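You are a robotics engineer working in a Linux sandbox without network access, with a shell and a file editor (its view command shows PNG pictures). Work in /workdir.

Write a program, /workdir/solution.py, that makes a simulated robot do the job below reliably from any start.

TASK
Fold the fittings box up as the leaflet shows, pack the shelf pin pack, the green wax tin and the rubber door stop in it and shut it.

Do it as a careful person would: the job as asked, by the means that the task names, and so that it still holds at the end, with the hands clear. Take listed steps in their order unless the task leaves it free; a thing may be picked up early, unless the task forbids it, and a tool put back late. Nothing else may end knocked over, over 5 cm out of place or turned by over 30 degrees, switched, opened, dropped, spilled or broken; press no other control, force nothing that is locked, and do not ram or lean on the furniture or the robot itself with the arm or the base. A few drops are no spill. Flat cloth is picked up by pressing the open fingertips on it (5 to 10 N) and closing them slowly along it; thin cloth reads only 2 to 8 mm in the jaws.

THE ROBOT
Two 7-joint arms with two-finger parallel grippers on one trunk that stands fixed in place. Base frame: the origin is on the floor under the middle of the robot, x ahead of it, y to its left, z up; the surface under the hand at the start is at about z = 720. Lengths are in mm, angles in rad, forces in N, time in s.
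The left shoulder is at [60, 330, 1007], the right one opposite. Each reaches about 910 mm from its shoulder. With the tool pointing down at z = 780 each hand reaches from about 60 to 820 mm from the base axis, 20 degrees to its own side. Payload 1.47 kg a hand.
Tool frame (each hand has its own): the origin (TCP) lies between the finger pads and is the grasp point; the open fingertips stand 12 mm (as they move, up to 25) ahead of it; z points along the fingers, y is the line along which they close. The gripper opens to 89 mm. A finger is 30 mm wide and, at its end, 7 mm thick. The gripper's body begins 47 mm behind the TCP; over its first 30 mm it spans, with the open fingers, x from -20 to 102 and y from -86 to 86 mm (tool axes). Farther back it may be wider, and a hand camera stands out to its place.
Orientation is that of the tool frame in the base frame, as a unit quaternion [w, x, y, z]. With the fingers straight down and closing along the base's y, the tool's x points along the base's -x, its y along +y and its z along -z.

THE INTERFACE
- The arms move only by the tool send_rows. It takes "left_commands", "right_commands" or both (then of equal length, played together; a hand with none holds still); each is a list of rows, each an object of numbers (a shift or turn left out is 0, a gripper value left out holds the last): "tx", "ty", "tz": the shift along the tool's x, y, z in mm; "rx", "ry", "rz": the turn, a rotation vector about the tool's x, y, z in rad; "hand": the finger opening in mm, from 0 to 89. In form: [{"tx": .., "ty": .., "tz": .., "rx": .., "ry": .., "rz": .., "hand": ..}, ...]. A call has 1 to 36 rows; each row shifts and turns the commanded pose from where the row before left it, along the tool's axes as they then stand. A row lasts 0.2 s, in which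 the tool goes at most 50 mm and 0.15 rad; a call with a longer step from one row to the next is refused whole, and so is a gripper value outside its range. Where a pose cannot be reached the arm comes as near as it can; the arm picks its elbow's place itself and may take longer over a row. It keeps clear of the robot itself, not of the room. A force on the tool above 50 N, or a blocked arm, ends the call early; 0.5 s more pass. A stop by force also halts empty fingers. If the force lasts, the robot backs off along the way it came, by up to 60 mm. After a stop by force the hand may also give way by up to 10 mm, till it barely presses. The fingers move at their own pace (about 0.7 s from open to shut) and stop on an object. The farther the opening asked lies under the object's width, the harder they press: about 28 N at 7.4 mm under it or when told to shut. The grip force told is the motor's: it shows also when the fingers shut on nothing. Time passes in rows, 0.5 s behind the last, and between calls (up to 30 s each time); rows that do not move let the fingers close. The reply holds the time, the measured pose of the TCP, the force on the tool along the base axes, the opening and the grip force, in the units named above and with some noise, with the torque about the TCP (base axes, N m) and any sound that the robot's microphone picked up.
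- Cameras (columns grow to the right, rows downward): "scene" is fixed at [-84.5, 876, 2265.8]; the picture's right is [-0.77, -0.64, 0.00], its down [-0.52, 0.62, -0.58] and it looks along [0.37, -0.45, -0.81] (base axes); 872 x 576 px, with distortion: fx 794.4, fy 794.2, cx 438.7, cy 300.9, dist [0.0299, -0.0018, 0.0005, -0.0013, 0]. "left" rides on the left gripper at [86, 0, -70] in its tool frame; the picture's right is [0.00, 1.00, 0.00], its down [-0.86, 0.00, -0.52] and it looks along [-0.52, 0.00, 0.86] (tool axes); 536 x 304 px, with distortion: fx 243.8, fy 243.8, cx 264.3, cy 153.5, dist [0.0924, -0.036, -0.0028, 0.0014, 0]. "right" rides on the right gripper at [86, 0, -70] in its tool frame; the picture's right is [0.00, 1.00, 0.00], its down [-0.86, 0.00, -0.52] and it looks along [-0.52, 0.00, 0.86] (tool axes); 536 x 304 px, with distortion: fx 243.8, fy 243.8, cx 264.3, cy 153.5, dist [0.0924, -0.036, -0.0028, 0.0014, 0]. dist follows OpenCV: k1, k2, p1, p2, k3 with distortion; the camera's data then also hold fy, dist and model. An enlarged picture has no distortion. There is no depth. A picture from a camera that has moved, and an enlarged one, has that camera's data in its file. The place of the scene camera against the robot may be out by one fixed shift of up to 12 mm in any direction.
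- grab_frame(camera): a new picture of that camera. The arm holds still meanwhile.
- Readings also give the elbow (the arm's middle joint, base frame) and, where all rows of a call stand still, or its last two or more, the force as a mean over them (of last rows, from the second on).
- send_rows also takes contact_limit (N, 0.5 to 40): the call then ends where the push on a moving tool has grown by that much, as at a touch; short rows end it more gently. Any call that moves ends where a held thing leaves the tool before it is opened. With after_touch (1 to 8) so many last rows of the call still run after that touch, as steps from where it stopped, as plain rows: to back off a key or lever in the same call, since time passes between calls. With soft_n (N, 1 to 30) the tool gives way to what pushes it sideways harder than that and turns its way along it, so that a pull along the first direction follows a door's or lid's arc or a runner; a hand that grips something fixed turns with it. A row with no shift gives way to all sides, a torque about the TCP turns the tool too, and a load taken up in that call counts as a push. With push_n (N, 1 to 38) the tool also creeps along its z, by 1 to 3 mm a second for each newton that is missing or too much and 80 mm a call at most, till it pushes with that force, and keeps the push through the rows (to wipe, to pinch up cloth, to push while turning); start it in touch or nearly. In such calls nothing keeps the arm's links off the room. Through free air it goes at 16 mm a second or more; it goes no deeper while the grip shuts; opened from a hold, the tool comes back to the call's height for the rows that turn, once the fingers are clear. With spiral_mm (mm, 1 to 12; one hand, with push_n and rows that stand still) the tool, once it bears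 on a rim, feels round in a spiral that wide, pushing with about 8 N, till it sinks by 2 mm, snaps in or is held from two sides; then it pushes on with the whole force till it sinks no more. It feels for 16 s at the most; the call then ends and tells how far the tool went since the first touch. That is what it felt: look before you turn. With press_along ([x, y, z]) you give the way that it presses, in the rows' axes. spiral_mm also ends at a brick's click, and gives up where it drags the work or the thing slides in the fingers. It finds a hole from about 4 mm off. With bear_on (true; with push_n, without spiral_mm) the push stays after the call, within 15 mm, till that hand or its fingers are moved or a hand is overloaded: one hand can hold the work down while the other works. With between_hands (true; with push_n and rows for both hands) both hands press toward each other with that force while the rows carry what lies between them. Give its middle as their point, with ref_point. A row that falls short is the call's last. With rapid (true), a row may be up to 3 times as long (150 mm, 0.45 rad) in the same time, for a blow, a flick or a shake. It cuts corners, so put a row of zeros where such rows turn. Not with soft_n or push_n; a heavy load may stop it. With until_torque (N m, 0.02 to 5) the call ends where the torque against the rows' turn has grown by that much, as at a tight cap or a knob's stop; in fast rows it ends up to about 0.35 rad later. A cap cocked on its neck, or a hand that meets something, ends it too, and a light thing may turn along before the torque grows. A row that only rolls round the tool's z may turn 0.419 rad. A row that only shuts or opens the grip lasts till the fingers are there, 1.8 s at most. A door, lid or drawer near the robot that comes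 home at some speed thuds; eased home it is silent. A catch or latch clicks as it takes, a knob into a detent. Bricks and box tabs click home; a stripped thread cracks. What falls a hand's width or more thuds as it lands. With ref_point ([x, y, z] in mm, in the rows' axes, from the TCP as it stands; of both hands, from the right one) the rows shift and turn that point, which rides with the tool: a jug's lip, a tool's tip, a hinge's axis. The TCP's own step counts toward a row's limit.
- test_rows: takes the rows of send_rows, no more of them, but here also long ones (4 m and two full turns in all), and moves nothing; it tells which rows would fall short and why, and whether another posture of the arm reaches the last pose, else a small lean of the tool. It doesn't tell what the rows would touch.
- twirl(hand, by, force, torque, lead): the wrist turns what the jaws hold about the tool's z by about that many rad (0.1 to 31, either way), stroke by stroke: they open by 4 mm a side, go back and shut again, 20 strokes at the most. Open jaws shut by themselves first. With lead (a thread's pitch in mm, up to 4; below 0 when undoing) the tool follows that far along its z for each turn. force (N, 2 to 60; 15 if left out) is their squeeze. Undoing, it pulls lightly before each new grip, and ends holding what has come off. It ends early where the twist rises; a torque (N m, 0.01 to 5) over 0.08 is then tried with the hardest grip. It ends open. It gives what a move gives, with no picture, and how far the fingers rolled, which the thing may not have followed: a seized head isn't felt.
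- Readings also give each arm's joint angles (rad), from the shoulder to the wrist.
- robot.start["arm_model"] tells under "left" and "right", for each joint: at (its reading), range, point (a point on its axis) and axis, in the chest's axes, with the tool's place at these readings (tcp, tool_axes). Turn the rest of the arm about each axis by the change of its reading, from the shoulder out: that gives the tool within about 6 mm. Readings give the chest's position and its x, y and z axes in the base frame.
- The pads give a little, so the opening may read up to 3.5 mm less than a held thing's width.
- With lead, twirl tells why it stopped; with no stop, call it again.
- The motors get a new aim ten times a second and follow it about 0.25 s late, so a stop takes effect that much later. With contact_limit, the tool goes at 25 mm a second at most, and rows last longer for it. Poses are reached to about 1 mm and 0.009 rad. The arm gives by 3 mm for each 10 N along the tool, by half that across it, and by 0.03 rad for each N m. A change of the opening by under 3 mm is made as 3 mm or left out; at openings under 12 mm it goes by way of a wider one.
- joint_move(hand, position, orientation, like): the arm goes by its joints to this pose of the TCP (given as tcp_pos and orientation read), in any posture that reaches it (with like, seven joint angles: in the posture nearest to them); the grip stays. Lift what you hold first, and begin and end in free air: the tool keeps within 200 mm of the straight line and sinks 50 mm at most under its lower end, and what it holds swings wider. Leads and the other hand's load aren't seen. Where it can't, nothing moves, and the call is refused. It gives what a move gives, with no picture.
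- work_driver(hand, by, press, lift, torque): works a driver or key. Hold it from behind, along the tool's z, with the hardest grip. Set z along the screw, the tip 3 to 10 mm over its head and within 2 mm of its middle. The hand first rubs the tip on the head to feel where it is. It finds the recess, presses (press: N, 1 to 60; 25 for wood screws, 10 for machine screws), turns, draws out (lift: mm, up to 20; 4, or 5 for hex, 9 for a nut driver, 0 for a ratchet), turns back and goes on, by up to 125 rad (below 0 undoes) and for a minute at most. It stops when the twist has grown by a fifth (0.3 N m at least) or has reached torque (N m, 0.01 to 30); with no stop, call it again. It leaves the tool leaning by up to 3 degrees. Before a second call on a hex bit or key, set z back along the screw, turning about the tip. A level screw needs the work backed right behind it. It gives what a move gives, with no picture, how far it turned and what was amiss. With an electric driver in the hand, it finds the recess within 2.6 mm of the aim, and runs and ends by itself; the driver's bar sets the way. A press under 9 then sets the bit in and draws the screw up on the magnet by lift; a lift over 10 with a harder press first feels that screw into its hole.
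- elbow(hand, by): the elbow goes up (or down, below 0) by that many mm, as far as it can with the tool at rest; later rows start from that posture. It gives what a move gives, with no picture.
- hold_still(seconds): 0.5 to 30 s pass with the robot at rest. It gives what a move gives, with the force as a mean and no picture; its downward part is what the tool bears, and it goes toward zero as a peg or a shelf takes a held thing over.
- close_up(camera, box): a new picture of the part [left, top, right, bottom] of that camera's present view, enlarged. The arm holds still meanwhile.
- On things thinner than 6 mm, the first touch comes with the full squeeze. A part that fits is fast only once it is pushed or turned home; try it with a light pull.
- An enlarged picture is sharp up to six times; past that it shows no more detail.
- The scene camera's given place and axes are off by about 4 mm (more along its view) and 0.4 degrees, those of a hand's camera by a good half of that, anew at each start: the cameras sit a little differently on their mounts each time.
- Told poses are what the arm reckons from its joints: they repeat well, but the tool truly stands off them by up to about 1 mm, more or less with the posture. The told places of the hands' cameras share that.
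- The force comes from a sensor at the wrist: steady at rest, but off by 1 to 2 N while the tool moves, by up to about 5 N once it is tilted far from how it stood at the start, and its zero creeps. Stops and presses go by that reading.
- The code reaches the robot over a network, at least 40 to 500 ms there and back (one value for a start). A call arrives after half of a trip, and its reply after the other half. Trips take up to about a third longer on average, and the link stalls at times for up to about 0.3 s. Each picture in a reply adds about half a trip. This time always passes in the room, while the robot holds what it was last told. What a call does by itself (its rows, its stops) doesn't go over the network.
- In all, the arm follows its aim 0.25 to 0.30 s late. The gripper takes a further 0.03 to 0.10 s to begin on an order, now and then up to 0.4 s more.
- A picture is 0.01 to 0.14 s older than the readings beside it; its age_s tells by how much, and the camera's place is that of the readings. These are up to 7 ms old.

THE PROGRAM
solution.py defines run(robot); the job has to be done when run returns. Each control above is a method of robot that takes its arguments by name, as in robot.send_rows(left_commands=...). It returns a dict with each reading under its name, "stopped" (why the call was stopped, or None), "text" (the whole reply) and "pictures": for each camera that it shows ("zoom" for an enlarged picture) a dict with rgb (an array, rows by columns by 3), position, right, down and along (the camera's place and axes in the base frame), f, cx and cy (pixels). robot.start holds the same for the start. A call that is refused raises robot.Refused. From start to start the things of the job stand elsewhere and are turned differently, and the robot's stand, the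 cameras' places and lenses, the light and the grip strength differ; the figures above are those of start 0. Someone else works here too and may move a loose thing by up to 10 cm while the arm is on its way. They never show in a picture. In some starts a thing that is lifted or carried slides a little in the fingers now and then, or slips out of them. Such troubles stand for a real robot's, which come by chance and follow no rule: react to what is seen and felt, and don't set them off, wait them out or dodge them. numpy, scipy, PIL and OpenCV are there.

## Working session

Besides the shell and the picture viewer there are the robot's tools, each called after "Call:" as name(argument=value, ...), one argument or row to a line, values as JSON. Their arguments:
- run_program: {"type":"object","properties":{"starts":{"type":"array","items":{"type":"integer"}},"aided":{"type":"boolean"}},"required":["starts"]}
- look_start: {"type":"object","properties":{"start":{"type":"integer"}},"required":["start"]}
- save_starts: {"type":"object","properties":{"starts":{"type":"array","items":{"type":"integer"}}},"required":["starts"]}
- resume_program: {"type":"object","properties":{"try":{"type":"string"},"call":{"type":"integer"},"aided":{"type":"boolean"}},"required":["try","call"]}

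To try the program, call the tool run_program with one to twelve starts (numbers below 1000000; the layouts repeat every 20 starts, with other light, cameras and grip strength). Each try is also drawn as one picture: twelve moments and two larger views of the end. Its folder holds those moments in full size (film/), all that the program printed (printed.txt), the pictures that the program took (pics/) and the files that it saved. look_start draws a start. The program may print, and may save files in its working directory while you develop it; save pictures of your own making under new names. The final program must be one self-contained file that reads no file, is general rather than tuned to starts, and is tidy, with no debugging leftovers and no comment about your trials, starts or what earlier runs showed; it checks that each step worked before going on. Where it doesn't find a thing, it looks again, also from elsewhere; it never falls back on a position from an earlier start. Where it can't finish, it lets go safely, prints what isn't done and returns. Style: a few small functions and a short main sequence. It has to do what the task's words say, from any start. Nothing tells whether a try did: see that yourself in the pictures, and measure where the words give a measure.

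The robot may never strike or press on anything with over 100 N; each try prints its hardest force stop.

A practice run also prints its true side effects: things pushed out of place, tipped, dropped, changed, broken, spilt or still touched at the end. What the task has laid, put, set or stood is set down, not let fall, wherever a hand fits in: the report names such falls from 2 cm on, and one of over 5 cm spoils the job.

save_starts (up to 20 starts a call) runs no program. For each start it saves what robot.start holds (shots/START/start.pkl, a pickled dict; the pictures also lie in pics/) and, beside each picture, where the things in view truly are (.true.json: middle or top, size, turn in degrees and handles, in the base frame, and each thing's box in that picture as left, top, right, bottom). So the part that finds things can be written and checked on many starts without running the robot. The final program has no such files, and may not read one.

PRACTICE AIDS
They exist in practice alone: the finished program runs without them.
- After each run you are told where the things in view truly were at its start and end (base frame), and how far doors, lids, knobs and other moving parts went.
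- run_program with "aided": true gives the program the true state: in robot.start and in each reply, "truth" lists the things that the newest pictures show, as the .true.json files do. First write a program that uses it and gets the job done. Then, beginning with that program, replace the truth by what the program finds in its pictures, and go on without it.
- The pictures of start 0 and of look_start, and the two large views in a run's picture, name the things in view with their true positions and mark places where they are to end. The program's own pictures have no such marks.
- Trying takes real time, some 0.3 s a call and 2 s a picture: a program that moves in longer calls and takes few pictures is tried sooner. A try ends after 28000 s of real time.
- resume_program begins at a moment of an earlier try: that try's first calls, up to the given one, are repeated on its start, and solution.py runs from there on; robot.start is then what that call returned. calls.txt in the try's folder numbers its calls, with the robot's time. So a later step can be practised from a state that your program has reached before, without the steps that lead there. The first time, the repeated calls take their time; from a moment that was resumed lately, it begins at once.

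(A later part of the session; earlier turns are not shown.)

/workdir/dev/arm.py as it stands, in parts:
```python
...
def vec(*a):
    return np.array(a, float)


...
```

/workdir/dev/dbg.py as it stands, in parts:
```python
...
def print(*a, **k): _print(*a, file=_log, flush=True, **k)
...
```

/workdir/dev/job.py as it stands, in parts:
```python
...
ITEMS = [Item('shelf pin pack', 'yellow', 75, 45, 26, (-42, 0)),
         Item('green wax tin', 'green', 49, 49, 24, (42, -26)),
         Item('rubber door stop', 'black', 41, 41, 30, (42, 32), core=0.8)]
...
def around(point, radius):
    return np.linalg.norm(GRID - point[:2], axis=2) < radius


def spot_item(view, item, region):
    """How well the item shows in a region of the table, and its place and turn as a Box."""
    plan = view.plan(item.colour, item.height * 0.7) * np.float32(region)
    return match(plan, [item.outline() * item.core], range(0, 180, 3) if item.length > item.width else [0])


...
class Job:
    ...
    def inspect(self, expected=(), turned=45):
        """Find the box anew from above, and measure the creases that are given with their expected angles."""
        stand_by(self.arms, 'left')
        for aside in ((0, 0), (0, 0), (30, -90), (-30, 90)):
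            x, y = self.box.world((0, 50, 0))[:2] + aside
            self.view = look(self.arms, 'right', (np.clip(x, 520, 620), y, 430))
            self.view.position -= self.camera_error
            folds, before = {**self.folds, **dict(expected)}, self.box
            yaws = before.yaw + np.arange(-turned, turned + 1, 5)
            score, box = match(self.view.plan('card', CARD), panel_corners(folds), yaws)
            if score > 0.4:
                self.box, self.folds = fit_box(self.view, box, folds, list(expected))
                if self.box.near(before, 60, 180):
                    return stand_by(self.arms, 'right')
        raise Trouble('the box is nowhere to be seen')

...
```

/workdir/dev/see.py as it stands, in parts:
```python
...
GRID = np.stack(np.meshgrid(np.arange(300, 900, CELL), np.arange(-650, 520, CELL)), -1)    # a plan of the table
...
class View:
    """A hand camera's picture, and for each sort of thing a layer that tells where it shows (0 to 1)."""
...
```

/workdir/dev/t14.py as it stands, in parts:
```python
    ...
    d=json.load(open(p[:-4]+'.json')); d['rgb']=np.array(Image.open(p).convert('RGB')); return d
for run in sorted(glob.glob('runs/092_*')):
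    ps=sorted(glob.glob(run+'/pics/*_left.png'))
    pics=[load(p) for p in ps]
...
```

View /workdir/view/sheet.png

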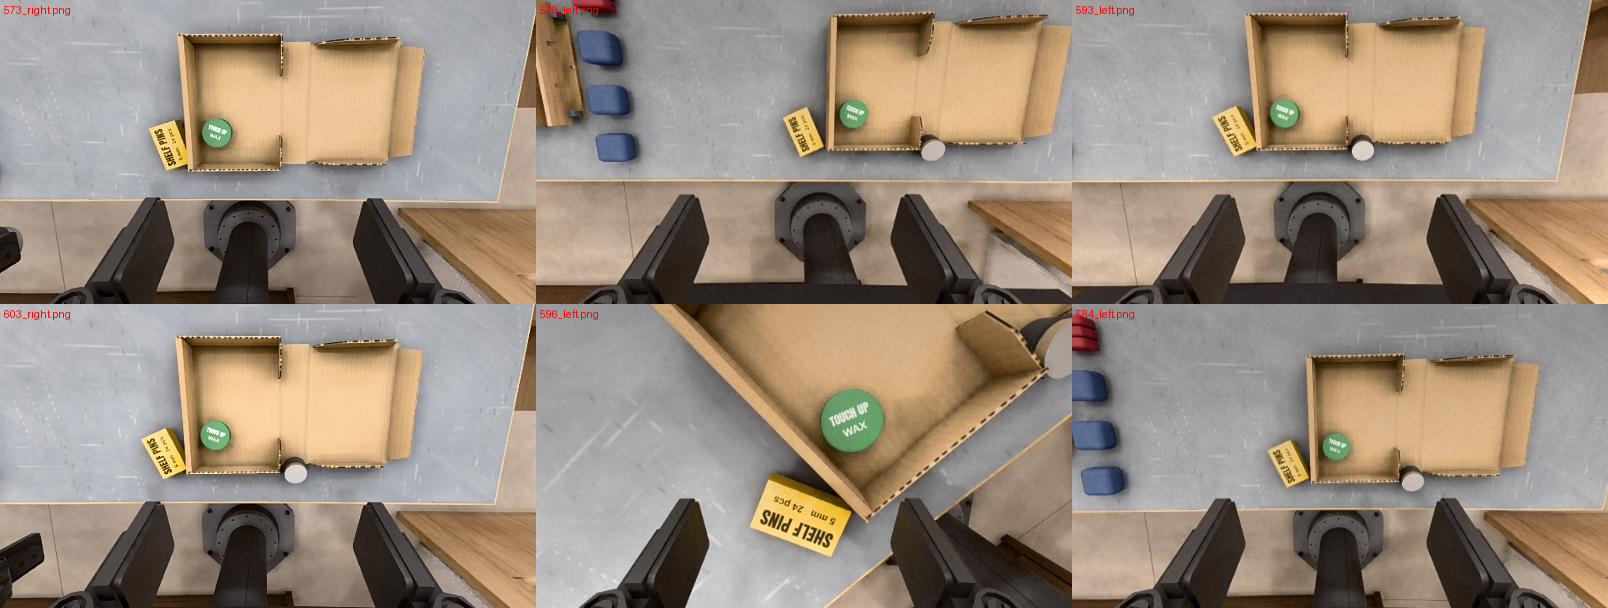

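```bash
cd /workdir; cat dev/off.py; ls -t dev/t1*.py | head -3; cat dev/t19.py; ls runs/095_start635/pics | grep png | tr '\n' ' '
```

```text
"""offline helpers"""
import sys,glob,json,re,time; sys.path.insert(0,'dev')
src=''.join(open(f'dev/{f}.py').read() for f in ('arm','moves','see'))
exec(src)
from vis import load
from sheet import sheet
np.set_printoptions(precision=1,suppress=True,linewidth=200)
NM={'near':'right','far':'left'}
def tname(n):
    n=n.replace('near','right').replace('far','left').replace('wing','lid wing').replace('flap','lid flap'); return 'fittings box '+n
def shots(d):
    ps=sorted(p for p in glob.glob(d+'/pics/*.png') if '/000_' not in p); ts=sorted(glob.glob(d+'/truth_*.json'))
    return [(p,json.load(open(t))) for p,t in zip(ps,ts)]
def tfolds(T): return {n:T.get(tname(n),{}).get('now',0) for n in PANELS if n!='base'}
def overlay(c,v,box,folds):
    im=cv2.undistort(c['rgb'],np.array([[c['f'],0,c['cx']],[0,c['fy'],c['cy']],[0,0,1]]),np.array(c['dist']),None,None)
    im=cv2.resize(im,None,fx=2,fy=2,interpolation=cv2.INTER_CUBIC)
    for k in panel_corners(folds):
        cv2.polylines(im,[cv2.convexHull(np.int32((v.pixels(box.world(k))+0.5)*16))],True,(255,0,0),1,cv2.LINE_AA,4)
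    return im
dev/t19.py
dev/t18.py
dev/t17.py
import sys, glob, json, re, os, pickle
import numpy as np
from PIL import Image
src=open('dev/see.py').read().replace("        glare = ramp","        self.feat=np.dstack([warm,yellow,bright]); self.rgb=rgb; self.table=table\n        glare = ramp")
exec(open('dev/arm.py').read()+open('dev/moves.py').read()+src+open('dev/job.py').read())
np.set_printoptions(precision=2,suppress=True,linewidth=200)
def load(p):
    d=json.load(open(p[:-4]+'.json')); d['rgb']=np.array(Image.open(p).convert('RGB')); return d
L=[('runs/074_start2/pics/516_left.png',586,76),('runs/080_start11/pics/450_left.png',456,80),('runs/077_start7/pics/588_left.png',666,186),('runs/095_start635/pics/590_left.png',745,283)]
rows=[]
for p,x,y in L:
    v=View(load(p)); px=v.pixels(vec(x,y,741)).astype(int)
    print(p,v.feat[px[1],px[0]],v.rgb[px[1],px[0]],v.table)
    a=np.uint8(np.clip(v.rgb,0,255)).copy(); b=np.uint8(np.dstack([v.layers['black']*v.seen]*3)*255).copy()
    for im in (a,b): cv2.circle(im,tuple(map(int,px)),30,(255,0,0),1)
    rows.append(cv2.resize(np.hstack([a,b]),None,fx=0.7,fy=0.7))
Image.fromarray(np.vstack(rows)).save('view/chk.png')
000_left.png 000_right.png 000_scene.png 007_right.png 010_right.png 016_left.png 020_left.png 026_right.png 058_right.png 061_right.png 068_right.png 112_right.png 157_right.png 196_right.png 220_right.png 259_right.png 285_right.png 348_right.png 360_right.png 363_right.png 399_right.png 434_right.png 465_right.png 470_left.png 473_left.png 476_left.png 488_right.png 493_left.png 496_left.png 499_left.png 502_left.png 505_left.png 508_left.png 521_right.png 526_left.png 529_left.png 532_left.png 544_right.png 550_left.png 553_left.png 556_left.png 567_right.png 572_left.png 575_left.png 578_left.png 581_left.png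 584_left.png 587_left.png 590_left.png 594_left.png 597_left.png 600_left.png 612_right.png 617_left.png 620_left.png 623_left.png 626_left.png 629_left.png 632_left.png 636_left.png 639_left.png 642_left.png 649_right.png 654_left.png 657_left.png 660_left.png 663_left.png 666_left.png 669_left.png 672_left.png 679_right.png 685_left.png 688_left.png 691_left.png 694_left.png 697_left.png 700_left.png 703_left.png 706_left.png 713_right.png 718_left.png 721_left.png 724_left.png 727_left.png 730_left.png 733_left.png 736_left.png 739_left.png 743_left.png 750_right.png 755_left.png 801_right.png 806_right.png 
```

```bash
cd /workdir; cat > dev/t20.py <<'E'
import sys, glob, json, re
import numpy as np
from PIL import Image
exec(''.join(open(f'dev/{f}.py').read() for f in ('arm','moves','see','job')))
def load(p):
    d=json.load(open(p[:-4]+'.json')); d['rgb']=np.array(Image.open(p).convert('RGB')); return d
stop=ITEMS[2]; tin=ITEMS[1]
for d in sorted(glob.glob('runs/095_*'))+sorted(glob.glob('runs/092_*')):
    ps=sorted(glob.glob(d+'/pics/*_left.png'))[-8:]
    out=[]
    for p in ps:
        c=load(p)
        if c['position'][2]<1150: continue
        v=View(c)
        s,pl=spot_item(v,tin,around((570,100),330))
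        if not (pl.origin[1]<25 and s>0.5): continue
        reg=around(pl.origin+vec(42,-26,0),125)
        r=[spot_item(v,replace(stop,core=k),reg) for k in (1,0.8)]
        out.append(f"{r[0][0]:.2f}/{r[1][0]:.2f}@{(r[1][1].origin-pl.origin)[:2].astype(int)}")
    print(d[5:],*out)
for n in (572,575,578,581,584,587,590,594,597,600):
    v=View(load(f'runs/095_start635/pics/{n}_left.png'))
    r=[spot_item(v,replace(stop,core=k),around((570,100),330)&(GRID[...,0]>422)) for k in (1,0.8)]
    print(n,[(round(a,2),b.origin[:2]) for a,b in r])
E
python3 dev/t20.py
```

```text
095_start403 0.19/0.22@[-80 -18] 0.26/0.26@[-40 -72]
095_start424 0.20/0.24@[-80 -24] 0.26/0.26@[-40 -74]
095_start448 0.26/0.32@[-78 -36] 0.27/0.26@[72 60]
095_start470 0.23/0.27@[-82 -32] 0.25/0.27@[62 60]
095_start493 0.25/0.31@[-78 -24] 0.27/0.27@[68 58]
095_start514 0.22/0.26@[-78 -28] 0.27/0.26@[-36 -72]
095_start536 0.24/0.29@[-80 -20] 0.26/0.26@[-44 -70]
095_start557 0.28/0.27@[-36 -54] 0.20/0.24@[-82 -12] 0.28/0.27@[-36 -56] 0.21/0.24@[-82 -46] 0.21/0.25@[-80 -12] 0.28/0.27@[-38 -54]
095_start578 0.15/0.16@[-80 -22] 0.27/0.26@[-42 -62]
095_start582 0.15/0.17@[-80 -28] 0.28/0.27@[-36 -72]
095_start607 0.19/0.24@[ 6 52] 0.28/0.26@[-30 -68]
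095_start635 0.42/0.56@[  2 -54] 0.45/0.59@[  2 -54] 0.45/0.58@[  0 -54] 0.42/0.56@[  2 -54] 0.47/0.59@[  2 -56] 0.46/0.60@[  4 -56] 0.41/0.56@[  0 -54] 0.45/0.59@[  2 -54]
092_start101 0.23/0.29@[ 54 100] 0.28/0.34@[54 62]
092_start122 0.22/0.26@[-80 -24] 0.27/0.26@[-36 -74]
092_start145 0.19/0.22@[-86 -10] 0.33/0.34@[-50 -72]
092_start166 0.22/0.26@[-82 -22] 0.30/0.32@[-50 -88]
092_start187 0.12/0.12@[166 -92] 0.36/0.37@[-42 -70] 0.50/0.48@[24 76] 0.55/0.54@[26 74]
092_start209 0.20/0.24@[-80 -32] 0.26/0.25@[-38 -72]
092_start231 0.23/0.28@[-80 -22] 0.26/0.26@[72 56]
092_start252 0.13/0.16@[72 54] 0.28/0.26@[-36 -64]
092_start278
092_start299 0.18/0.21@[-82 -12] 0.25/0.25@[-48 -78]
092_start300 0.22/0.27@[-82 -36] 0.27/0.26@[-38 -72]
092_start315 0.20/0.23@[-78  -4] 0.25/0.30@[-80  -6]
572 [(0.23, array([704., 310.])), (0.29, array([476.,  -4.]))]
575 [(0.57, array([708., 316.])), (0.59, array([704., 312.]))]
578 [(0.54, array([706., 308.])), (0.58, array([702., 302.]))]
581 [(0.23, array([704., 310.])), (0.3, array([476.,  -6.]))]
584 [(0.57, array([708., 316.])), (0.6, array([704., 312.]))]
587 [(0.52, array([704., 306.])), (0.55, array([702., 302.]))]
590 [(0.66, array([706., 318.])), (0.73, array([706., 320.]))]
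594 [(0.3, array([476.,  -4.])), (0.38, array([476.,  -4.]))]
597 [(0.24, array([476., -12.])), (0.3, array([476., -12.]))]
600 [(0.58, array([710., 316.])), (0.6, array([708., 318.]))]
```

```bash
cd /workdir; cat dev/arm.py dev/moves.py dev/see.py dev/job.py > solution.py; python3 -m py_compile solution.py; awk 'length>120' solution.py | wc -l; python3 -m pyflakes solution.py 2>&1 | head; cp solution.py dev/final_102.py; cp dev/job.py dev/job_102.py; cp dev/moves.py dev/moves_102.py
```

```text
0
python3.13: No module named pyflakes
```

Call:
run_program(
  starts=[700,721,745,766,789,811,832,859,878,895,917,933],
)

```text
start 700: the program ran to its end; ended at 1299 s after 515 calls; force stops 0; side effects: none; picture: runs/102_start700/film.png
truly, at the start (base frame, mm): fittings box middle [583.0, -12.0, 722.0], turned -151.0 degrees; shelf pin pack middle [444.0, 225.0, 733.0], turned 140.0 degrees; fittings box inside top [583.0, -13.0, 723.0], turned -151.0 degrees; green wax tin middle [554.0, 245.0, 732.0], turned -27.0 degrees; rubber door stop middle [631.0, 231.0, 735.0], turned -100.0 degrees; watch cushion middle [513.0, 420.0, 737.0], turned -90.0 degrees; watch cushion middle [433.0, 420.0, 737.0], turned -90.0 degrees; watch cushion middle [593.0, 420.0, 737.0], turned -90.0 degrees; short divider middle [565.0, 490.0, 753.0], turned 0.0 degrees; fittings box right side middle [474.0, -71.0, 722.0], turned to -0.0 degrees (shut 90.0, open 0.0); short divider middle [565.0, 520.0, 753.0], turned 0.0 degrees; fittings box right back ear middle [521.0, -157.0, 722.0], turned to 0.0 degrees (shut 90.0, open 0.0); fittings box right front ear middle [425.0, 19.0, 722.0], turned to -0.0 degrees (shut 90.0, open 0.0); ring pad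 middle [673.0, 420.0, 735.0], turned -90.0 degrees; short divider middle [565.0, 550.0, 753.0], turned 0.0 degrees; fittings box back wall middle [630.0, -99.0, 722.0], turned to -0.1 degrees (shut 90.0, open 0.0)
truly, at the end (base frame, mm): fittings box middle [542.0, -18.0, 721.0], turned -180.0 degrees; rubber door stop middle [501.0, -49.0, 738.0], turned -104.0 degrees; fittings box wall top middle [541.0, 55.0, 766.0], turned to 91.3 degrees (shut 90.0, open 0.0); fittings box front wall middle [541.0, 59.0, 744.0], turned to 89.4 degrees (shut 90.0, open 0.0); fittings box inner wall middle [541.0, 52.0, 744.0], turned to 87.8 degrees (shut 90.0, open 0.0); fittings box right side middle [441.0, -19.0, 744.0], turned to 91.0 degrees (shut 90.0, open 0.0); fittings box right lid wing middle [445.0, -23.0, 748.0], turned to 90.2 degrees (shut 90.0, open 0.0); fittings box lid middle [542.0, -25.0, 765.0], turned to 94.1 degrees (shut 90.0, open 0.0); watch cushion middle [433.0, 420.0, 737.0], turned -90.0 degrees; fittings box right back ear middle [467.0, -92.0, 743.0], turned to 89.4 degrees (shut 90.0, open 0.0); fittings box back wall middle [542.0, -96.0, 744.0], turned to 87.3 degrees (shut 90.0, open 0.0); box leaflet middle [856.0, 184.0, 846.0], turned -87.0 degrees
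truly, parts that move: fittings box right side turns from 90 (shut) to 0 (open) degrees: -0 at the start, -0 to 161 on the way, 91 at the end; fittings box right back ear turns from 90 (shut) to 0 (open) degrees: 0 at the start, -78.9 to 168.1 on the way, 89.4 at the end; fittings box right front ear turns from 90 (shut) to 0 (open) degrees: -0 at the start, -78.9 to 170.1 on the way, 89.6 at the end; fittings box back wall turns from 90 (shut) to 0 (open) degrees: -0.1 at the start, -0.2 to 90.6 on the way, 87.3 at the end; fittings box inner wall turns from 90 (shut) to 0 (open) degrees: 0 at the start, 0 to 108.3 on the way, 87.8 at the end; fittings box wall top turns from 90 (shut) to 0 (open) degrees: 0 at the start, -0.2 to 97.3 on the way, 91.3 at the end; fittings box front wall turns from 90 (shut) to 0 (open) degrees: -0 at the start, -0.3 to 90.5 on the way, 89.4 at the end; fittings box left front ear turns from 90 (shut) to 0 (open) degrees: -0 at the start, -78.9 to 167.5 on the way, 89.6 at the end
The box is folded, packed and shut.

start 721: the program ran to its end; ended at 1210 s after 523 calls; force stops 0; side effects: none; picture: runs/102_start721/film.png
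truly, at the start (base frame, mm): fittings box middle [538.0, -135.0, 722.0], turned -157.0 degrees; shelf pin pack middle [634.0, 244.0, 733.0], turned 9.0 degrees; fittings box inside top [539.0, -136.0, 723.0], turned -157.0 degrees; green wax tin middle [458.0, 93.0, 732.0], turned -17.0 degrees; rubber door stop middle [559.0, 119.0, 735.0], turned -4.0 degrees; fittings box right side middle [424.0, -184.0, 722.0], turned to -0.0 degrees (shut 90.0, open 0.0); fittings box right back ear middle [464.0, -275.0, 722.0], turned to 0.0 degrees (shut 90.0, open 0.0); fittings box right front ear middle [384.0, -91.0, 722.0], turned to -0.0 degrees (shut 90.0, open 0.0); fittings box inner wall middle [478.0, 3.0, 722.0], turned to 0.0 degrees (shut 90.0, open 0.0); fittings box wall top middle [488.0, -20.0, 722.0], turned to 0.0 degrees (shut 90.0, open 0.0); fittings box back wall middle [577.0, -226.0, 722.0], turned to -0.1 degrees (shut 90.0, open 0.0); watch cushion middle [433.0, 370.0, 737.0], turned -90.0 degrees; fittings box right lid wing middle [511.0, -360.0, 721.0], turned to 0.0 degrees (shut 90.0, open 0.0); fittings box front wall middle [498.0, -44.0, 722.0], turned to -0.0 degrees (shut 90.0, open 0.0); watch cushion middle [513.0, 370.0, 737.0], turned -90.0 degrees; fittings box left front ear middle [611.0, 8.0, 722.0], turned to -0.0 degrees (shut 90.0, open 0.0)
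truly, at the end (base frame, mm): fittings box middle [544.0, -16.0, 721.0], turned -179.0 degrees; shelf pin pack middle [586.0, -13.0, 736.0], turned -89.0 degrees; fittings box inside top [544.0, -17.0, 723.0], turned -179.0 degrees; green wax tin middle [500.0, 8.0, 735.0], turned -24.0 degrees; rubber door stop middle [503.0, -50.0, 738.0], turned -10.0 degrees; fittings box wall top middle [543.0, 58.0, 767.0], turned to 89.8 degrees (shut 90.0, open 0.0); fittings box front wall middle [543.0, 61.0, 744.0], turned to 89.3 degrees (shut 90.0, open 0.0); fittings box lid flap middle [543.0, 50.0, 745.0], turned to 85.5 degrees (shut 90.0, open 0.0); watch cushion middle [433.0, 370.0, 737.0], turned -90.0 degrees; watch cushion middle [513.0, 370.0, 737.0], turned -90.0 degrees; fittings box right side middle [443.0, -18.0, 744.0], turned to 91.1 degrees (shut 90.0, open 0.0); fittings box right lid wing middle [447.0, -22.0, 748.0], turned to 89.5 degrees (shut 90.0, open 0.0); fittings box lid middle [545.0, -23.0, 765.0], turned to 94.1 degrees (shut 90.0, open 0.0); watch cushion middle [593.0, 370.0, 737.0], turned -90.0 degrees; short divider middle [565.0, 440.0, 753.0], turned 0.0 degrees; short divider middle [565.0, 470.0, 753.0], turned 0.0 degrees
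truly, parts that move: fittings box right side turns from 90 (shut) to 0 (open) degrees: -0 at the start, -0 to 161.3 on the way, 91.1 at the end; fittings box right back ear turns from 90 (shut) to 0 (open) degrees: 0 at the start, -78.9 to 168.9 on the way, 89.4 at the end; fittings box right front ear turns from 90 (shut) to 0 (open) degrees: -0 at the start, -78.9 to 169.4 on the way, 89.6 at the end; fittings box inner wall turns from 90 (shut) to 0 (open) degrees: 0 at the start, 0 to 110.9 on the way, 89.3 at the end; fittings box wall top turns from 90 (shut) to 0 (open) degrees: 0 at the start, -0.2 to 91.5 on the way, 89.8 at the end; fittings box back wall turns from 90 (shut) to 0 (open) degrees: -0.1 at the start, -0.2 to 90.6 on the way, 87.3 at the end; fittings box right lid wing turns from 90 (shut) to 0 (open) degrees: 0 at the start, 0 to 172 on the way, 89.5 at the end; fittings box front wall turns from 90 (shut) to 0 (open) degrees: -0 at the start, -1 to 90.4 on the way, 89.3 at the end
The box is folded, packed and shut.

start 745: the program ran to its end; ended at 1222 s after 559 calls; force stops 0; side effects: none; picture: runs/102_start745/film.png
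truly, at the start (base frame, mm): fittings box middle [606.0, -271.0, 722.0], turned -147.0 degrees; shelf pin pack middle [453.0, 151.0, 733.0], turned -44.0 degrees; fittings box inside top [607.0, -273.0, 723.0], turned -147.0 degrees; green wax tin middle [508.0, -48.0, 732.0], turned 109.0 degrees; rubber door stop middle [540.0, 103.0, 735.0], turned -31.0 degrees; watch cushion middle [513.0, 270.0, 737.0], turned -90.0 degrees; watch cushion middle [593.0, 270.0, 737.0], turned -90.0 degrees; watch cushion middle [433.0, 270.0, 737.0], turned -90.0 degrees; short divider middle [565.0, 340.0, 753.0], turned 0.0 degrees; ring pad middle [673.0, 270.0, 735.0], turned -90.0 degrees; short divider middle [565.0, 370.0, 753.0], turned 0.0 degrees; fittings box right front ear middle [447.0, -254.0, 722.0], turned to -0.0 degrees (shut 90.0, open 0.0); short divider middle [565.0, 400.0, 753.0], turned 0.0 degrees; fittings box right side middle [503.0, -339.0, 722.0], turned to -0.0 degrees (shut 90.0, open 0.0); fittings box inner wall middle [523.0, -145.0, 722.0], turned to 0.0 degrees (shut 90.0, open 0.0); fittings box left front ear middle [654.0, -118.0, 722.0], turned to -0.0 degrees (shut 90.0, open 0.0)
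truly, at the end (base frame, mm): fittings box inside top [542.0, -16.0, 723.0], turned 179.0 degrees; rubber door stop middle [502.0, -42.0, 738.0], turned -37.0 degrees; watch cushion middle [433.0, 270.0, 737.0], turned -90.0 degrees; watch cushion middle [513.0, 270.0, 737.0], turned -90.0 degrees; fittings box wall top middle [543.0, 59.0, 766.0], turned to 90.9 degrees (shut 90.0, open 0.0); fittings box front wall middle [543.0, 62.0, 744.0], turned to 89.4 degrees (shut 90.0, open 0.0); watch cushion middle [593.0, 270.0, 737.0], turned -90.0 degrees; short divider middle [565.0, 340.0, 753.0], turned 0.0 degrees; fittings box inner wall middle [543.0, 55.0, 744.0], turned to 88.2 degrees (shut 90.0, open 0.0); fittings box lid flap middle [543.0, 51.0, 746.0], turned to 85.8 degrees (shut 90.0, open 0.0); short divider middle [565.0, 370.0, 753.0], turned 0.0 degrees; fittings box right side middle [441.0, -13.0, 744.0], turned to 90.9 degrees (shut 90.0, open 0.0); fittings box right lid wing middle [445.0, -17.0, 748.0], turned to 90.3 degrees (shut 90.0, open 0.0); short divider middle [565.0, 400.0, 753.0], turned 0.0 degrees; fittings box lid middle [542.0, -22.0, 765.0], turned to 93.8 degrees (shut 90.0, open 0.0); ring pad middle [673.0, 270.0, 735.0], turned -90.0 degrees
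truly, parts that move: fittings box right front ear turns from 90 (shut) to 0 (open) degrees: -0 at the start, -78.9 to 168.8 on the way, 89.6 at the end; fittings box right side turns from 90 (shut) to 0 (open) degrees: -0 at the start, -0 to 161.1 on the way, 90.9 at the end; fittings box inner wall turns from 90 (shut) to 0 (open) degrees: 0 at the start, 0 to 108.9 on the way, 88.2 at the end; fittings box left front ear turns from 90 (shut) to 0 (open) degrees: -0 at the start, -78.7 to 169.4 on the way, 89.6 at the end; fittings box front wall turns from 90 (shut) to 0 (open) degrees: -0 at the start, -0.5 to 90.5 on the way, 89.4 at the end; fittings box back wall turns from 90 (shut) to 0 (open) degrees: -0.1 at the start, -0.8 to 90.6 on the way, 87.3 at the end; fittings box right back ear turns from 90 (shut) to 0 (open) degrees: 0 at the start, -78.9 to 172 on the way, 89.4 at the end; fittings box right lid wing turns from 90 (shut) to 0 (open) degrees: 0 at the start, 0 to 172 on the way, 90.3 at the end
The box is folded, packed and shut.

start 766: the program ran to its end; ended at 1195 s after 519 calls; force stops 0; side effects: none; picture: runs/102_start766/film.png
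truly, at the start (base frame, mm): fittings box middle [570.0, -200.0, 722.0], turned 138.0 degrees; shelf pin pack middle [466.0, 224.0, 733.0], turned -94.0 degrees; fittings box inside top [569.0, -201.0, 723.0], turned 138.0 degrees; green wax tin middle [495.0, 107.0, 732.0], turned -157.0 degrees; rubber door stop middle [605.0, 175.0, 735.0], turned 129.0 degrees; fittings box back wall middle [504.0, -274.0, 722.0], turned to -0.1 degrees (shut 90.0, open 0.0); fittings box right back ear middle [412.0, -191.0, 722.0], turned to 0.0 degrees (shut 90.0, open 0.0); fittings box lid middle [442.0, -344.0, 721.0], turned to 0.1 degrees (shut 90.0, open 0.0); fittings box right side middle [478.0, -117.0, 722.0], turned to -0.0 degrees (shut 90.0, open 0.0); watch cushion middle [513.0, 320.0, 737.0], turned -90.0 degrees; fittings box right lid wing middle [355.0, -270.0, 721.0], turned to 0.0 degrees (shut 90.0, open 0.0); fittings box left back ear middle [597.0, -356.0, 722.0], turned to 0.0 degrees (shut 90.0, open 0.0); watch cushion middle [433.0, 320.0, 737.0], turned -90.0 degrees; watch cushion middle [593.0, 320.0, 737.0], turned -90.0 degrees; fittings box left side middle [663.0, -283.0, 722.0], turned to -0.0 degrees (shut 90.0, open 0.0); fittings box left lid wing middle [525.0, -422.0, 721.0], turned to 0.0 degrees (shut 90.0, open 0.0)
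truly, at the end (base frame, mm): rubber door stop middle [500.0, -45.0, 738.0], turned 130.0 degrees; watch cushion middle [433.0, 320.0, 737.0], turned -90.0 degrees; fittings box wall top middle [543.0, 58.0, 766.0], turned to 90.8 degrees (shut 90.0, open 0.0); watch cushion middle [513.0, 320.0, 737.0], turned -90.0 degrees; fittings box front wall middle [543.0, 61.0, 744.0], turned to 89.4 degrees (shut 90.0, open 0.0); fittings box inner wall middle [543.0, 54.0, 744.0], turned to 88.3 degrees (shut 90.0, open 0.0); watch cushion middle [593.0, 320.0, 737.0], turned -90.0 degrees; short divider middle [565.0, 390.0, 753.0], turned 0.0 degrees; fittings box right side middle [441.0, -15.0, 744.0], turned to 91.0 degrees (shut 90.0, open 0.0); fittings box right lid wing middle [445.0, -19.0, 747.0], turned to 89.7 degrees (shut 90.0, open 0.0); fittings box lid middle [542.0, -22.0, 765.0], turned to 94.2 degrees (shut 90.0, open 0.0); short divider middle [565.0, 420.0, 753.0], turned 0.0 degrees; ring pad middle [673.0, 320.0, 735.0], turned -90.0 degrees; short divider middle [565.0, 450.0, 753.0], turned 0.0 degrees; fittings box left side middle [644.0, -16.0, 744.0], turned to 90.8 degrees (shut 90.0, open 0.0); long divider middle [565.0, 480.0, 753.0], turned 0.0 degrees
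truly, parts that move: fittings box back wall turns from 90 (shut) to 0 (open) degrees: -0.1 at the start, -0.2 to 90.6 on the way, 87.3 at the end; fittings box right back ear turns from 90 (shut) to 0 (open) degrees: 0 at the start, -78.9 to 168.7 on the way, 89.4 at the end; fittings box lid turns from 90 (shut) to 0 (open) degrees: 0.1 at the start, -0.9 to 94.2 on the way, 94.2 at the end; fittings box right side turns from 90 (shut) to 0 (open) degrees: -0 at the start, -0 to 161.2 on the way, 91 at the end; fittings box right lid wing turns from 90 (shut) to 0 (open) degrees: 0 at the start, 0 to 172 on the way, 89.7 at the end; fittings box left back ear turns from 90 (shut) to 0 (open) degrees: 0 at the start, -78.9 to 170.4 on the way, 89.4 at the end; fittings box left side turns from 90 (shut) to 0 (open) degrees: -0 at the start, -0 to 161.1 on the way, 90.8 at the end; fittings box left lid wing turns from 90 (shut) to 0 (open) degrees: 0 at the start, 0 to 172 on the way, 93.7 at the end
The box is folded, packed and shut.

start 789: the program ran to its end; ended at 1113 s after 507 calls; force stops 0; side effects: none; picture: runs/102_start789/film.png
truly, at the start (base frame, mm): fittings box middle [549.0, -128.0, 722.0], turned -142.0 degrees; shelf pin pack middle [640.0, 123.0, 733.0], turned 145.0 degrees; fittings box inside top [550.0, -130.0, 723.0], turned -142.0 degrees; green wax tin middle [544.0, 151.0, 732.0], turned -22.0 degrees; rubber door stop middle [432.0, 158.0, 735.0], turned -147.0 degrees; fittings box right side middle [450.0, -204.0, 722.0], turned to -0.0 degrees (shut 90.0, open 0.0); fittings box right front ear middle [388.0, -124.0, 722.0], turned to -0.0 degrees (shut 90.0, open 0.0); fittings box front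 wall middle [488.0, -50.0, 722.0], turned to -0.0 degrees (shut 90.0, open 0.0); fittings box right back ear middle [511.0, -282.0, 722.0], turned to 0.0 degrees (shut 90.0, open 0.0); fittings box wall top middle [472.0, -29.0, 722.0], turned to 0.0 degrees (shut 90.0, open 0.0); watch cushion middle [433.0, 370.0, 737.0], turned -90.0 degrees; fittings box inner wall middle [456.0, -9.0, 722.0], turned to 0.0 degrees (shut 90.0, open 0.0); fittings box back wall middle [609.0, -207.0, 722.0], turned to -0.1 degrees (shut 90.0, open 0.0); watch cushion middle [513.0, 370.0, 737.0], turned -90.0 degrees; fittings box right lid wing middle [578.0, -353.0, 721.0], turned to 0.0 degrees (shut 90.0, open 0.0); watch cushion middle [593.0, 370.0, 737.0], turned -90.0 degrees
truly, at the end (base frame, mm): fittings box middle [543.0, -14.0, 721.0], turned 180.0 degrees; rubber door stop middle [503.0, -45.0, 738.0], turned -151.0 degrees; fittings box wall top middle [543.0, 60.0, 766.0], turned to 90.8 degrees (shut 90.0, open 0.0); fittings box front wall middle [543.0, 63.0, 744.0], turned to 89.3 degrees (shut 90.0, open 0.0); fittings box inner wall middle [543.0, 56.0, 744.0], turned to 88.3 degrees (shut 90.0, open 0.0); fittings box lid flap middle [543.0, 52.0, 746.0], turned to 85.8 degrees (shut 90.0, open 0.0); watch cushion middle [513.0, 370.0, 737.0], turned -90.0 degrees; fittings box right side middle [442.0, -14.0, 744.0], turned to 90.9 degrees (shut 90.0, open 0.0); fittings box right lid wing middle [446.0, -18.0, 748.0], turned to 90.4 degrees (shut 90.0, open 0.0); fittings box lid middle [543.0, -21.0, 765.0], turned to 93.7 degrees (shut 90.0, open 0.0); watch cushion middle [593.0, 370.0, 737.0], turned -90.0 degrees; fittings box left lid wing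 middle [639.0, -18.0, 748.0], turned to 93.7 degrees (shut 90.0, open 0.0); ring pad middle [673.0, 370.0, 735.0], turned -90.0 degrees; fittings box left side middle [644.0, -14.0, 744.0], turned to 90.6 degrees (shut 90.0, open 0.0); fittings box back wall middle [543.0, -91.0, 744.0], turned to 87.3 degrees (shut 90.0, open 0.0); box leaflet middle [869.0, 113.0, 846.0], turned -90.0 degrees
truly, parts that move: fittings box right side turns from 90 (shut) to 0 (open) degrees: -0 at the start, -0 to 161.2 on the way, 90.9 at the end; fittings box right front ear turns from 90 (shut) to 0 (open) degrees: -0 at the start, -78.9 to 168.3 on the way, 89.6 at the end; fittings box front wall turns from 90 (shut) to 0 (open) degrees: -0 at the start, -0.3 to 90.4 on the way, 89.3 at the end; fittings box right back ear turns from 90 (shut) to 0 (open) degrees: 0 at the start, -78.9 to 168.7 on the way, 89.4 at the end; fittings box wall top turns from 90 (shut) to 0 (open) degrees: 0 at the start, -0.2 to 97.2 on the way, 90.8 at the end; fittings box inner wall turns from 90 (shut) to 0 (open) degrees: 0 at the start, 0 to 109.2 on the way, 88.3 at the end; fittings box back wall turns from 90 (shut) to 0 (open) degrees: -0.1 at the start, -0.1 to 90.7 on the way, 87.3 at the end; fittings box right lid wing turns from 90 (shut) to 0 (open) degrees: 0 at the start, 0 to 172 on the way, 90.4 at the end
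The box is folded, packed and shut.

start 811: the program ran to its end; ended at 1119 s after 520 calls; force stops 0; side effects: none; picture: runs/102_start811/film.png
truly, at the start (base frame, mm): fittings box middle [555.0, -116.0, 722.0], turned -156.0 degrees; shelf pin pack middle [438.0, 127.0, 733.0], turned -14.0 degrees; fittings box inside top [555.0, -118.0, 723.0], turned -156.0 degrees; green wax tin middle [625.0, 112.0, 732.0], turned 50.0 degrees; rubber door stop middle [528.0, 71.0, 737.0], turned 77.0 degrees; fittings box right side middle [441.0, -166.0, 722.0], turned to -0.0 degrees (shut 90.0, open 0.0); fittings box right back ear middle [481.0, -256.0, 721.0], turned to 0.0 degrees (shut 90.0, open 0.0); fittings box right front ear middle [400.0, -73.0, 722.0], turned to -0.0 degrees (shut 90.0, open 0.0); watch cushion middle [433.0, 270.0, 737.0], turned -90.0 degrees; watch cushion middle [513.0, 270.0, 737.0], turned -90.0 degrees; fittings box back wall middle [595.0, -207.0, 721.0], turned to 0.0 degrees (shut 90.0, open 0.0); fittings box front wall middle [515.0, -25.0, 722.0], turned to -0.0 degrees (shut 90.0, open 0.0); fittings box right lid wing middle [529.0, -342.0, 721.0], turned to 0.0 degrees (shut 90.0, open 0.0); fittings box wall top middle [504.0, -2.0, 722.0], turned to -0.0 degrees (shut 90.0, open 0.0); fittings box inner wall middle [494.0, 22.0, 721.0], turned to -0.0 degrees (shut 90.0, open 0.0); watch cushion middle [593.0, 270.0, 737.0], turned -90.0 degrees
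truly, at the end (base frame, mm): fittings box middle [542.0, -19.0, 721.0], turned -179.0 degrees; rubber door stop middle [499.0, -50.0, 738.0], turned 65.0 degrees; watch cushion middle [433.0, 270.0, 737.0], turned -90.0 degrees; watch cushion middle [513.0, 270.0, 737.0], turned -90.0 degrees; fittings box wall top middle [541.0, 55.0, 766.0], turned to 91.6 degrees (shut 90.0, open 0.0); watch cushion middle [593.0, 270.0, 737.0], turned -90.0 degrees; fittings box front wall middle [541.0, 58.0, 744.0], turned to 89.4 degrees (shut 90.0, open 0.0); fittings box inner wall middle [541.0, 51.0, 744.0], turned to 87.5 degrees (shut 90.0, open 0.0); fittings box right side middle [441.0, -20.0, 744.0], turned to 90.8 degrees (shut 90.0, open 0.0); fittings box right lid wing middle [445.0, -24.0, 748.0], turned to 90.1 degrees (shut 90.0, open 0.0); fittings box lid middle [542.0, -26.0, 765.0], turned to 93.9 degrees (shut 90.0, open 0.0); ring pad middle [673.0, 270.0, 735.0], turned -90.0 degrees; fittings box left side middle [643.0, -17.0, 744.0], turned to 91.1 degrees (shut 90.0, open 0.0); fittings box back wall middle [543.0, -96.0, 744.0], turned to 87.3 degrees (shut 90.0, open 0.0)
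truly, parts that move: fittings box right side turns from 90 (shut) to 0 (open) degrees: -0 at the start, -0 to 161.3 on the way, 90.8 at the end; fittings box right back ear turns from 90 (shut) to 0 (open) degrees: 0 at the start, -78.9 to 169.6 on the way, 89.4 at the end; fittings box right front ear turns from 90 (shut) to 0 (open) degrees: -0 at the start, -78.9 to 168.9 on the way, 89.6 at the end; fittings box back wall turns from 90 (shut) to 0 (open) degrees: 0 at the start, -0.1 to 90.6 on the way, 87.3 at the end; fittings box front wall turns from 90 (shut) to 0 (open) degrees: -0 at the start, -0.8 to 90.5 on the way, 89.4 at the end; fittings box right lid wing turns from 90 (shut) to 0 (open) degrees: 0 at the start, 0 to 172 on the way, 90.1 at the end; fittings box wall top turns from 90 (shut) to 0 (open) degrees: -0 at the start, -0.2 to 97.4 on the way, 91.6 at the end; fittings box inner wall turns from 90 (shut) to 0 (open) degrees: -0 at the start, -0 to 109.2 on the way, 87.5 at the end
The box is folded, packed and shut.

start 832: the program ran to its end; ended at 1302 s after 523 calls; force stops 0; side effects: none; picture: runs/102_start832/film.png
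truly, at the start (base frame, mm): fittings box middle [550.0, -233.0, 721.0], turned 177.0 degrees; shelf pin pack middle [697.0, 147.0, 733.0], turned -16.0 degrees; fittings box inside top [550.0, -235.0, 723.0], turned 177.0 degrees; green wax tin middle [442.0, 46.0, 732.0], turned -117.0 degrees; rubber door stop middle [620.0, 56.0, 735.0], turned 173.0 degrees; fittings box back wall middle [545.0, -333.0, 721.0], turned to -0.0 degrees (shut 90.0, open 0.0); short divider middle [565.0, 290.0, 753.0], turned 0.0 degrees; watch cushion middle [513.0, 220.0, 737.0], turned -90.0 degrees; watch cushion middle [593.0, 220.0, 737.0], turned -90.0 degrees; fittings box right back ear middle [421.0, -325.0, 721.0], turned to 0.0 degrees (shut 90.0, open 0.0); short divider middle [565.0, 320.0, 753.0], turned 0.0 degrees; fittings box right side middle [426.0, -227.0, 721.0], turned to 0.0 degrees (shut 90.0, open 0.0); fittings box lid middle [539.0, -426.0, 721.0], turned to 0.0 degrees (shut 90.0, open 0.0); watch cushion middle [433.0, 220.0, 737.0], turned -90.0 degrees; short divider middle [565.0, 350.0, 753.0], turned 0.0 degrees; fittings box right lid wing middle [425.0, -423.0, 721.0], turned to 0.0 degrees (shut 90.0, open 0.0)
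truly, at the end (base frame, mm): fittings box middle [544.0, -21.0, 721.0], turned -179.0 degrees; shelf pin pack middle [585.0, -20.0, 736.0], turned -89.0 degrees; green wax tin middle [502.0, 3.0, 735.0], turned -117.0 degrees; rubber door stop middle [501.0, -52.0, 738.0], turned 174.0 degrees; watch cushion middle [433.0, 220.0, 737.0], turned -90.0 degrees; watch cushion middle [513.0, 220.0, 737.0], turned -90.0 degrees; short divider middle [565.0, 290.0, 753.0], turned 0.0 degrees; fittings box wall top middle [544.0, 53.0, 766.0], turned to 91.3 degrees (shut 90.0, open 0.0); watch cushion middle [593.0, 220.0, 737.0], turned -90.0 degrees; short divider middle [565.0, 320.0, 753.0], turned 0.0 degrees; fittings box front wall middle [543.0, 56.0, 744.0], turned to 89.4 degrees (shut 90.0, open 0.0); fittings box inner wall middle [544.0, 49.0, 744.0], turned to 87.8 degrees (shut 90.0, open 0.0); short divider middle [565.0, 350.0, 753.0], turned 0.0 degrees; long divider middle [565.0, 380.0, 753.0], turned 0.0 degrees; fittings box right side middle [443.0, -22.0, 744.0], turned to 90.8 degrees (shut 90.0, open 0.0); fittings box right lid wing middle [447.0, -26.0, 748.0], turned to 89.8 degrees (shut 90.0, open 0.0)
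truly, parts that move: fittings box back wall turns from 90 (shut) to 0 (open) degrees: -0 at the start, -0.2 to 90.6 on the way, 87.3 at the end; fittings box right back ear turns from 90 (shut) to 0 (open) degrees: 0 at the start, -78.9 to 168.8 on the way, 89.4 at the end; fittings box right side turns from 90 (shut) to 0 (open) degrees: 0 at the start, 0 to 161.3 on the way, 90.8 at the end; fittings box lid turns from 90 (shut) to 0 (open) degrees: 0 at the start, -0.1 to 93.8 on the way, 93.8 at the end; fittings box right lid wing turns from 90 (shut) to 0 (open) degrees: 0 at the start, 0 to 172 on the way, 89.8 at the end; fittings box right front ear turns from 90 (shut) to 0 (open) degrees: -0 at the start, -78.9 to 169.6 on the way, 89.6 at the end; fittings box lid flap turns from 90 (shut) to 0 (open) degrees: 0 at the start, 0 to 107.2 on the way, 85.8 at the end; fittings box left lid wing turns from 90 (shut) to 0 (open) degrees: 0 at the start, 0 to 172 on the way, 93.4 at the end
Trying to make room for folding: the fingers missed the green wax tin
The box is folded, packed and shut.

start 859: the program ran to its end; ended at 1143 s after 517 calls; force stops 0; side effects: none; picture: runs/102_start859/film.png
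truly, at the start (base frame, mm): fittings box middle [608.0, -225.0, 721.0], turned -161.0 degrees; shelf pin pack middle [480.0, 125.0, 733.0], turned 52.0 degrees; fittings box inside top [609.0, -226.0, 723.0], turned -161.0 degrees; green wax tin middle [459.0, 9.0, 732.0], turned -151.0 degrees; rubber door stop middle [673.0, 178.0, 735.0], turned -117.0 degrees; fittings box right back ear middle [523.0, -358.0, 721.0], turned to 0.0 degrees (shut 90.0, open 0.0); fittings box right side middle [491.0, -265.0, 721.0], turned to 0.0 degrees (shut 90.0, open 0.0); fittings box back wall middle [640.0, -319.0, 721.0], turned to -0.0 degrees (shut 90.0, open 0.0); fittings box right lid wing middle [563.0, -447.0, 721.0], turned to 0.0 degrees (shut 90.0, open 0.0); watch cushion middle [433.0, 270.0, 737.0], turned -90.0 degrees; fittings box right front ear middle [458.0, -168.0, 721.0], turned to -0.0 degrees (shut 90.0, open 0.0); watch cushion middle [513.0, 270.0, 737.0], turned -90.0 degrees; fittings box lid middle [670.0, -408.0, 721.0], turned to 0.0 degrees (shut 90.0, open 0.0); fittings box front wall middle [576.0, -131.0, 721.0], turned to -0.0 degrees (shut 90.0, open 0.0); watch cushion middle [593.0, 270.0, 737.0], turned -90.0 degrees; fittings box wall top middle [568.0, -106.0, 721.0], turned to -0.0 degrees (shut 90.0, open 0.0)
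truly, at the end (base frame, mm): rubber door stop middle [499.0, -51.0, 738.0], turned -117.0 degrees; watch cushion middle [433.0, 270.0, 737.0], turned -90.0 degrees; watch cushion middle [513.0, 270.0, 737.0], turned -90.0 degrees; fittings box wall top middle [543.0, 52.0, 766.0], turned to 93.3 degrees (shut 90.0, open 0.0); watch cushion middle [593.0, 270.0, 737.0], turned -90.0 degrees; short divider middle [565.0, 340.0, 753.0], turned 0.0 degrees; fittings box front wall middle [543.0, 55.0, 744.0], turned to 89.4 degrees (shut 90.0, open 0.0); fittings box lid flap middle [543.0, 44.0, 746.0], turned to 85.9 degrees (shut 90.0, open 0.0); short divider middle [565.0, 370.0, 753.0], turned 0.0 degrees; short divider middle [565.0, 400.0, 753.0], turned 0.0 degrees; fittings box right side middle [442.0, -22.0, 744.0], turned to 90.8 degrees (shut 90.0, open 0.0); fittings box lid middle [543.0, -29.0, 765.0], turned to 93.6 degrees (shut 90.0, open 0.0); ring pad middle [673.0, 270.0, 735.0], turned -90.0 degrees; long divider middle [565.0, 430.0, 753.0], turned 0.0 degrees; long divider middle [565.0, 460.0, 753.0], turned 0.0 degrees; fittings box left side middle [644.0, -21.0, 744.0], turned to 91.0 degrees (shut 90.0, open 0.0)
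truly, parts that move: fittings box right back ear turns from 90 (shut) to 0 (open) degrees: 0 at the start, -78.9 to 168.2 on the way, 89.4 at the end; fittings box right side turns from 90 (shut) to 0 (open) degrees: 0 at the start, 0 to 161.1 on the way, 90.8 at the end; fittings box back wall turns from 90 (shut) to 0 (open) degrees: -0 at the start, -0.2 to 90.6 on the way, 87.2 at the end; fittings box right lid wing turns from 90 (shut) to 0 (open) degrees: 0 at the start, 0 to 172 on the way, 90.1 at the end; fittings box right front ear turns from 90 (shut) to 0 (open) degrees: -0 at the start, -78.9 to 169.6 on the way, 89.6 at the end; fittings box lid turns from 90 (shut) to 0 (open) degrees: 0 at the start, -0.1 to 93.6 on the way, 93.6 at the end; fittings box front wall turns from 90 (shut) to 0 (open) degrees: -0 at the start, -0.7 to 90.5 on the way, 89.4 at the end; fittings box wall top turns from 90 (shut) to 0 (open) degrees: -0 at the start, -0.2 to 96.7 on the way, 93.3 at the end
The box is folded, packed and shut.

start 878: the program ran to its end; ended at 1148 s after 528 calls; force stops 0; side effects: none; picture: runs/102_start878/film.png
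truly, at the start (base frame, mm): fittings box middle [608.0, -254.0, 722.0], turned -136.0 degrees; shelf pin pack middle [568.0, 54.0, 733.0], turned 164.0 degrees; fittings box inside top [609.0, -255.0, 723.0], turned -136.0 degrees; green wax tin middle [425.0, 180.0, 732.0], turned -28.0 degrees; rubber door stop middle [728.0, 185.0, 735.0], turned -152.0 degrees; watch cushion middle [433.0, 270.0, 737.0], turned -90.0 degrees; watch cushion middle [513.0, 270.0, 737.0], turned -90.0 degrees; watch cushion middle [593.0, 270.0, 737.0], turned -90.0 degrees; short divider middle [565.0, 340.0, 753.0], turned 0.0 degrees; short divider middle [565.0, 370.0, 753.0], turned 0.0 degrees; fittings box right front ear middle [448.0, -267.0, 722.0], turned to -0.0 degrees (shut 90.0, open 0.0); fittings box inner wall middle [503.0, -146.0, 722.0], turned to 0.0 degrees (shut 90.0, open 0.0); fittings box wall top middle [521.0, -164.0, 722.0], turned to 0.0 degrees (shut 90.0, open 0.0); short divider middle [565.0, 400.0, 753.0], turned 0.0 degrees; fittings box front wall middle [539.0, -182.0, 722.0], turned to -0.0 degrees (shut 90.0, open 0.0); ring pad middle [673.0, 270.0, 735.0], turned -90.0 degrees
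truly, at the end (base frame, mm): fittings box middle [544.0, -16.0, 721.0], turned -180.0 degrees; shelf pin pack middle [584.0, -14.0, 736.0], turned 90.0 degrees; rubber door stop middle [500.0, -47.0, 738.0], turned 175.0 degrees; watch cushion middle [433.0, 270.0, 737.0], turned -90.0 degrees; watch cushion middle [513.0, 270.0, 737.0], turned -90.0 degrees; fittings box wall top middle [543.0, 58.0, 766.0], turned to 90.7 degrees (shut 90.0, open 0.0); fittings box front wall middle [543.0, 61.0, 744.0], turned to 89.3 degrees (shut 90.0, open 0.0); watch cushion middle [593.0, 270.0, 737.0], turned -90.0 degrees; short divider middle [565.0, 340.0, 753.0], turned 0.0 degrees; fittings box inner wall middle [543.0, 54.0, 744.0], turned to 88.4 degrees (shut 90.0, open 0.0); short divider middle [565.0, 370.0, 753.0], turned 0.0 degrees; short divider middle [565.0, 400.0, 753.0], turned 0.0 degrees; fittings box lid middle [544.0, -23.0, 765.0], turned to 93.7 degrees (shut 90.0, open 0.0); ring pad middle [673.0, 270.0, 735.0], turned -90.0 degrees; long divider middle [565.0, 430.0, 753.0], turned 0.0 degrees; long divider middle [565.0, 460.0, 753.0], turned 0.0 degrees
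truly, parts that move: fittings box right front ear turns from 90 (shut) to 0 (open) degrees: -0 at the start, -78.9 to 169.9 on the way, 89.6 at the end; fittings box inner wall turns from 90 (shut) to 0 (open) degrees: 0 at the start, 0 to 108.8 on the way, 88.4 at the end; fittings box wall top turns from 90 (shut) to 0 (open) degrees: 0 at the start, -0.2 to 97.1 on the way, 90.7 at the end; fittings box front wall turns from 90 (shut) to 0 (open) degrees: -0 at the start, -1.2 to 90.5 on the way, 89.3 at the end; fittings box right side turns from 90 (shut) to 0 (open) degrees: -0 at the start, -0 to 161.2 on the way, 90.5 at the end; fittings box right back ear turns from 90 (shut) to 0 (open) degrees: 0 at the start, -78.9 to 169.4 on the way, 89.4 at the end; fittings box right lid wing turns from 90 (shut) to 0 (open) degrees: 0 at the start, 0 to 172 on the way, 89.4 at the end; fittings box back wall turns from 90 (shut) to 0 (open) degrees: -0.1 at the start, -0.2 to 90.6 on the way, 87.2 at the end
The box is folded, packed and shut.

start 895: the program ran to its end; ended at 1194 s after 535 calls; force stops 1, the hardest at 50 N; side effects: none; picture: runs/102_start895/film.png
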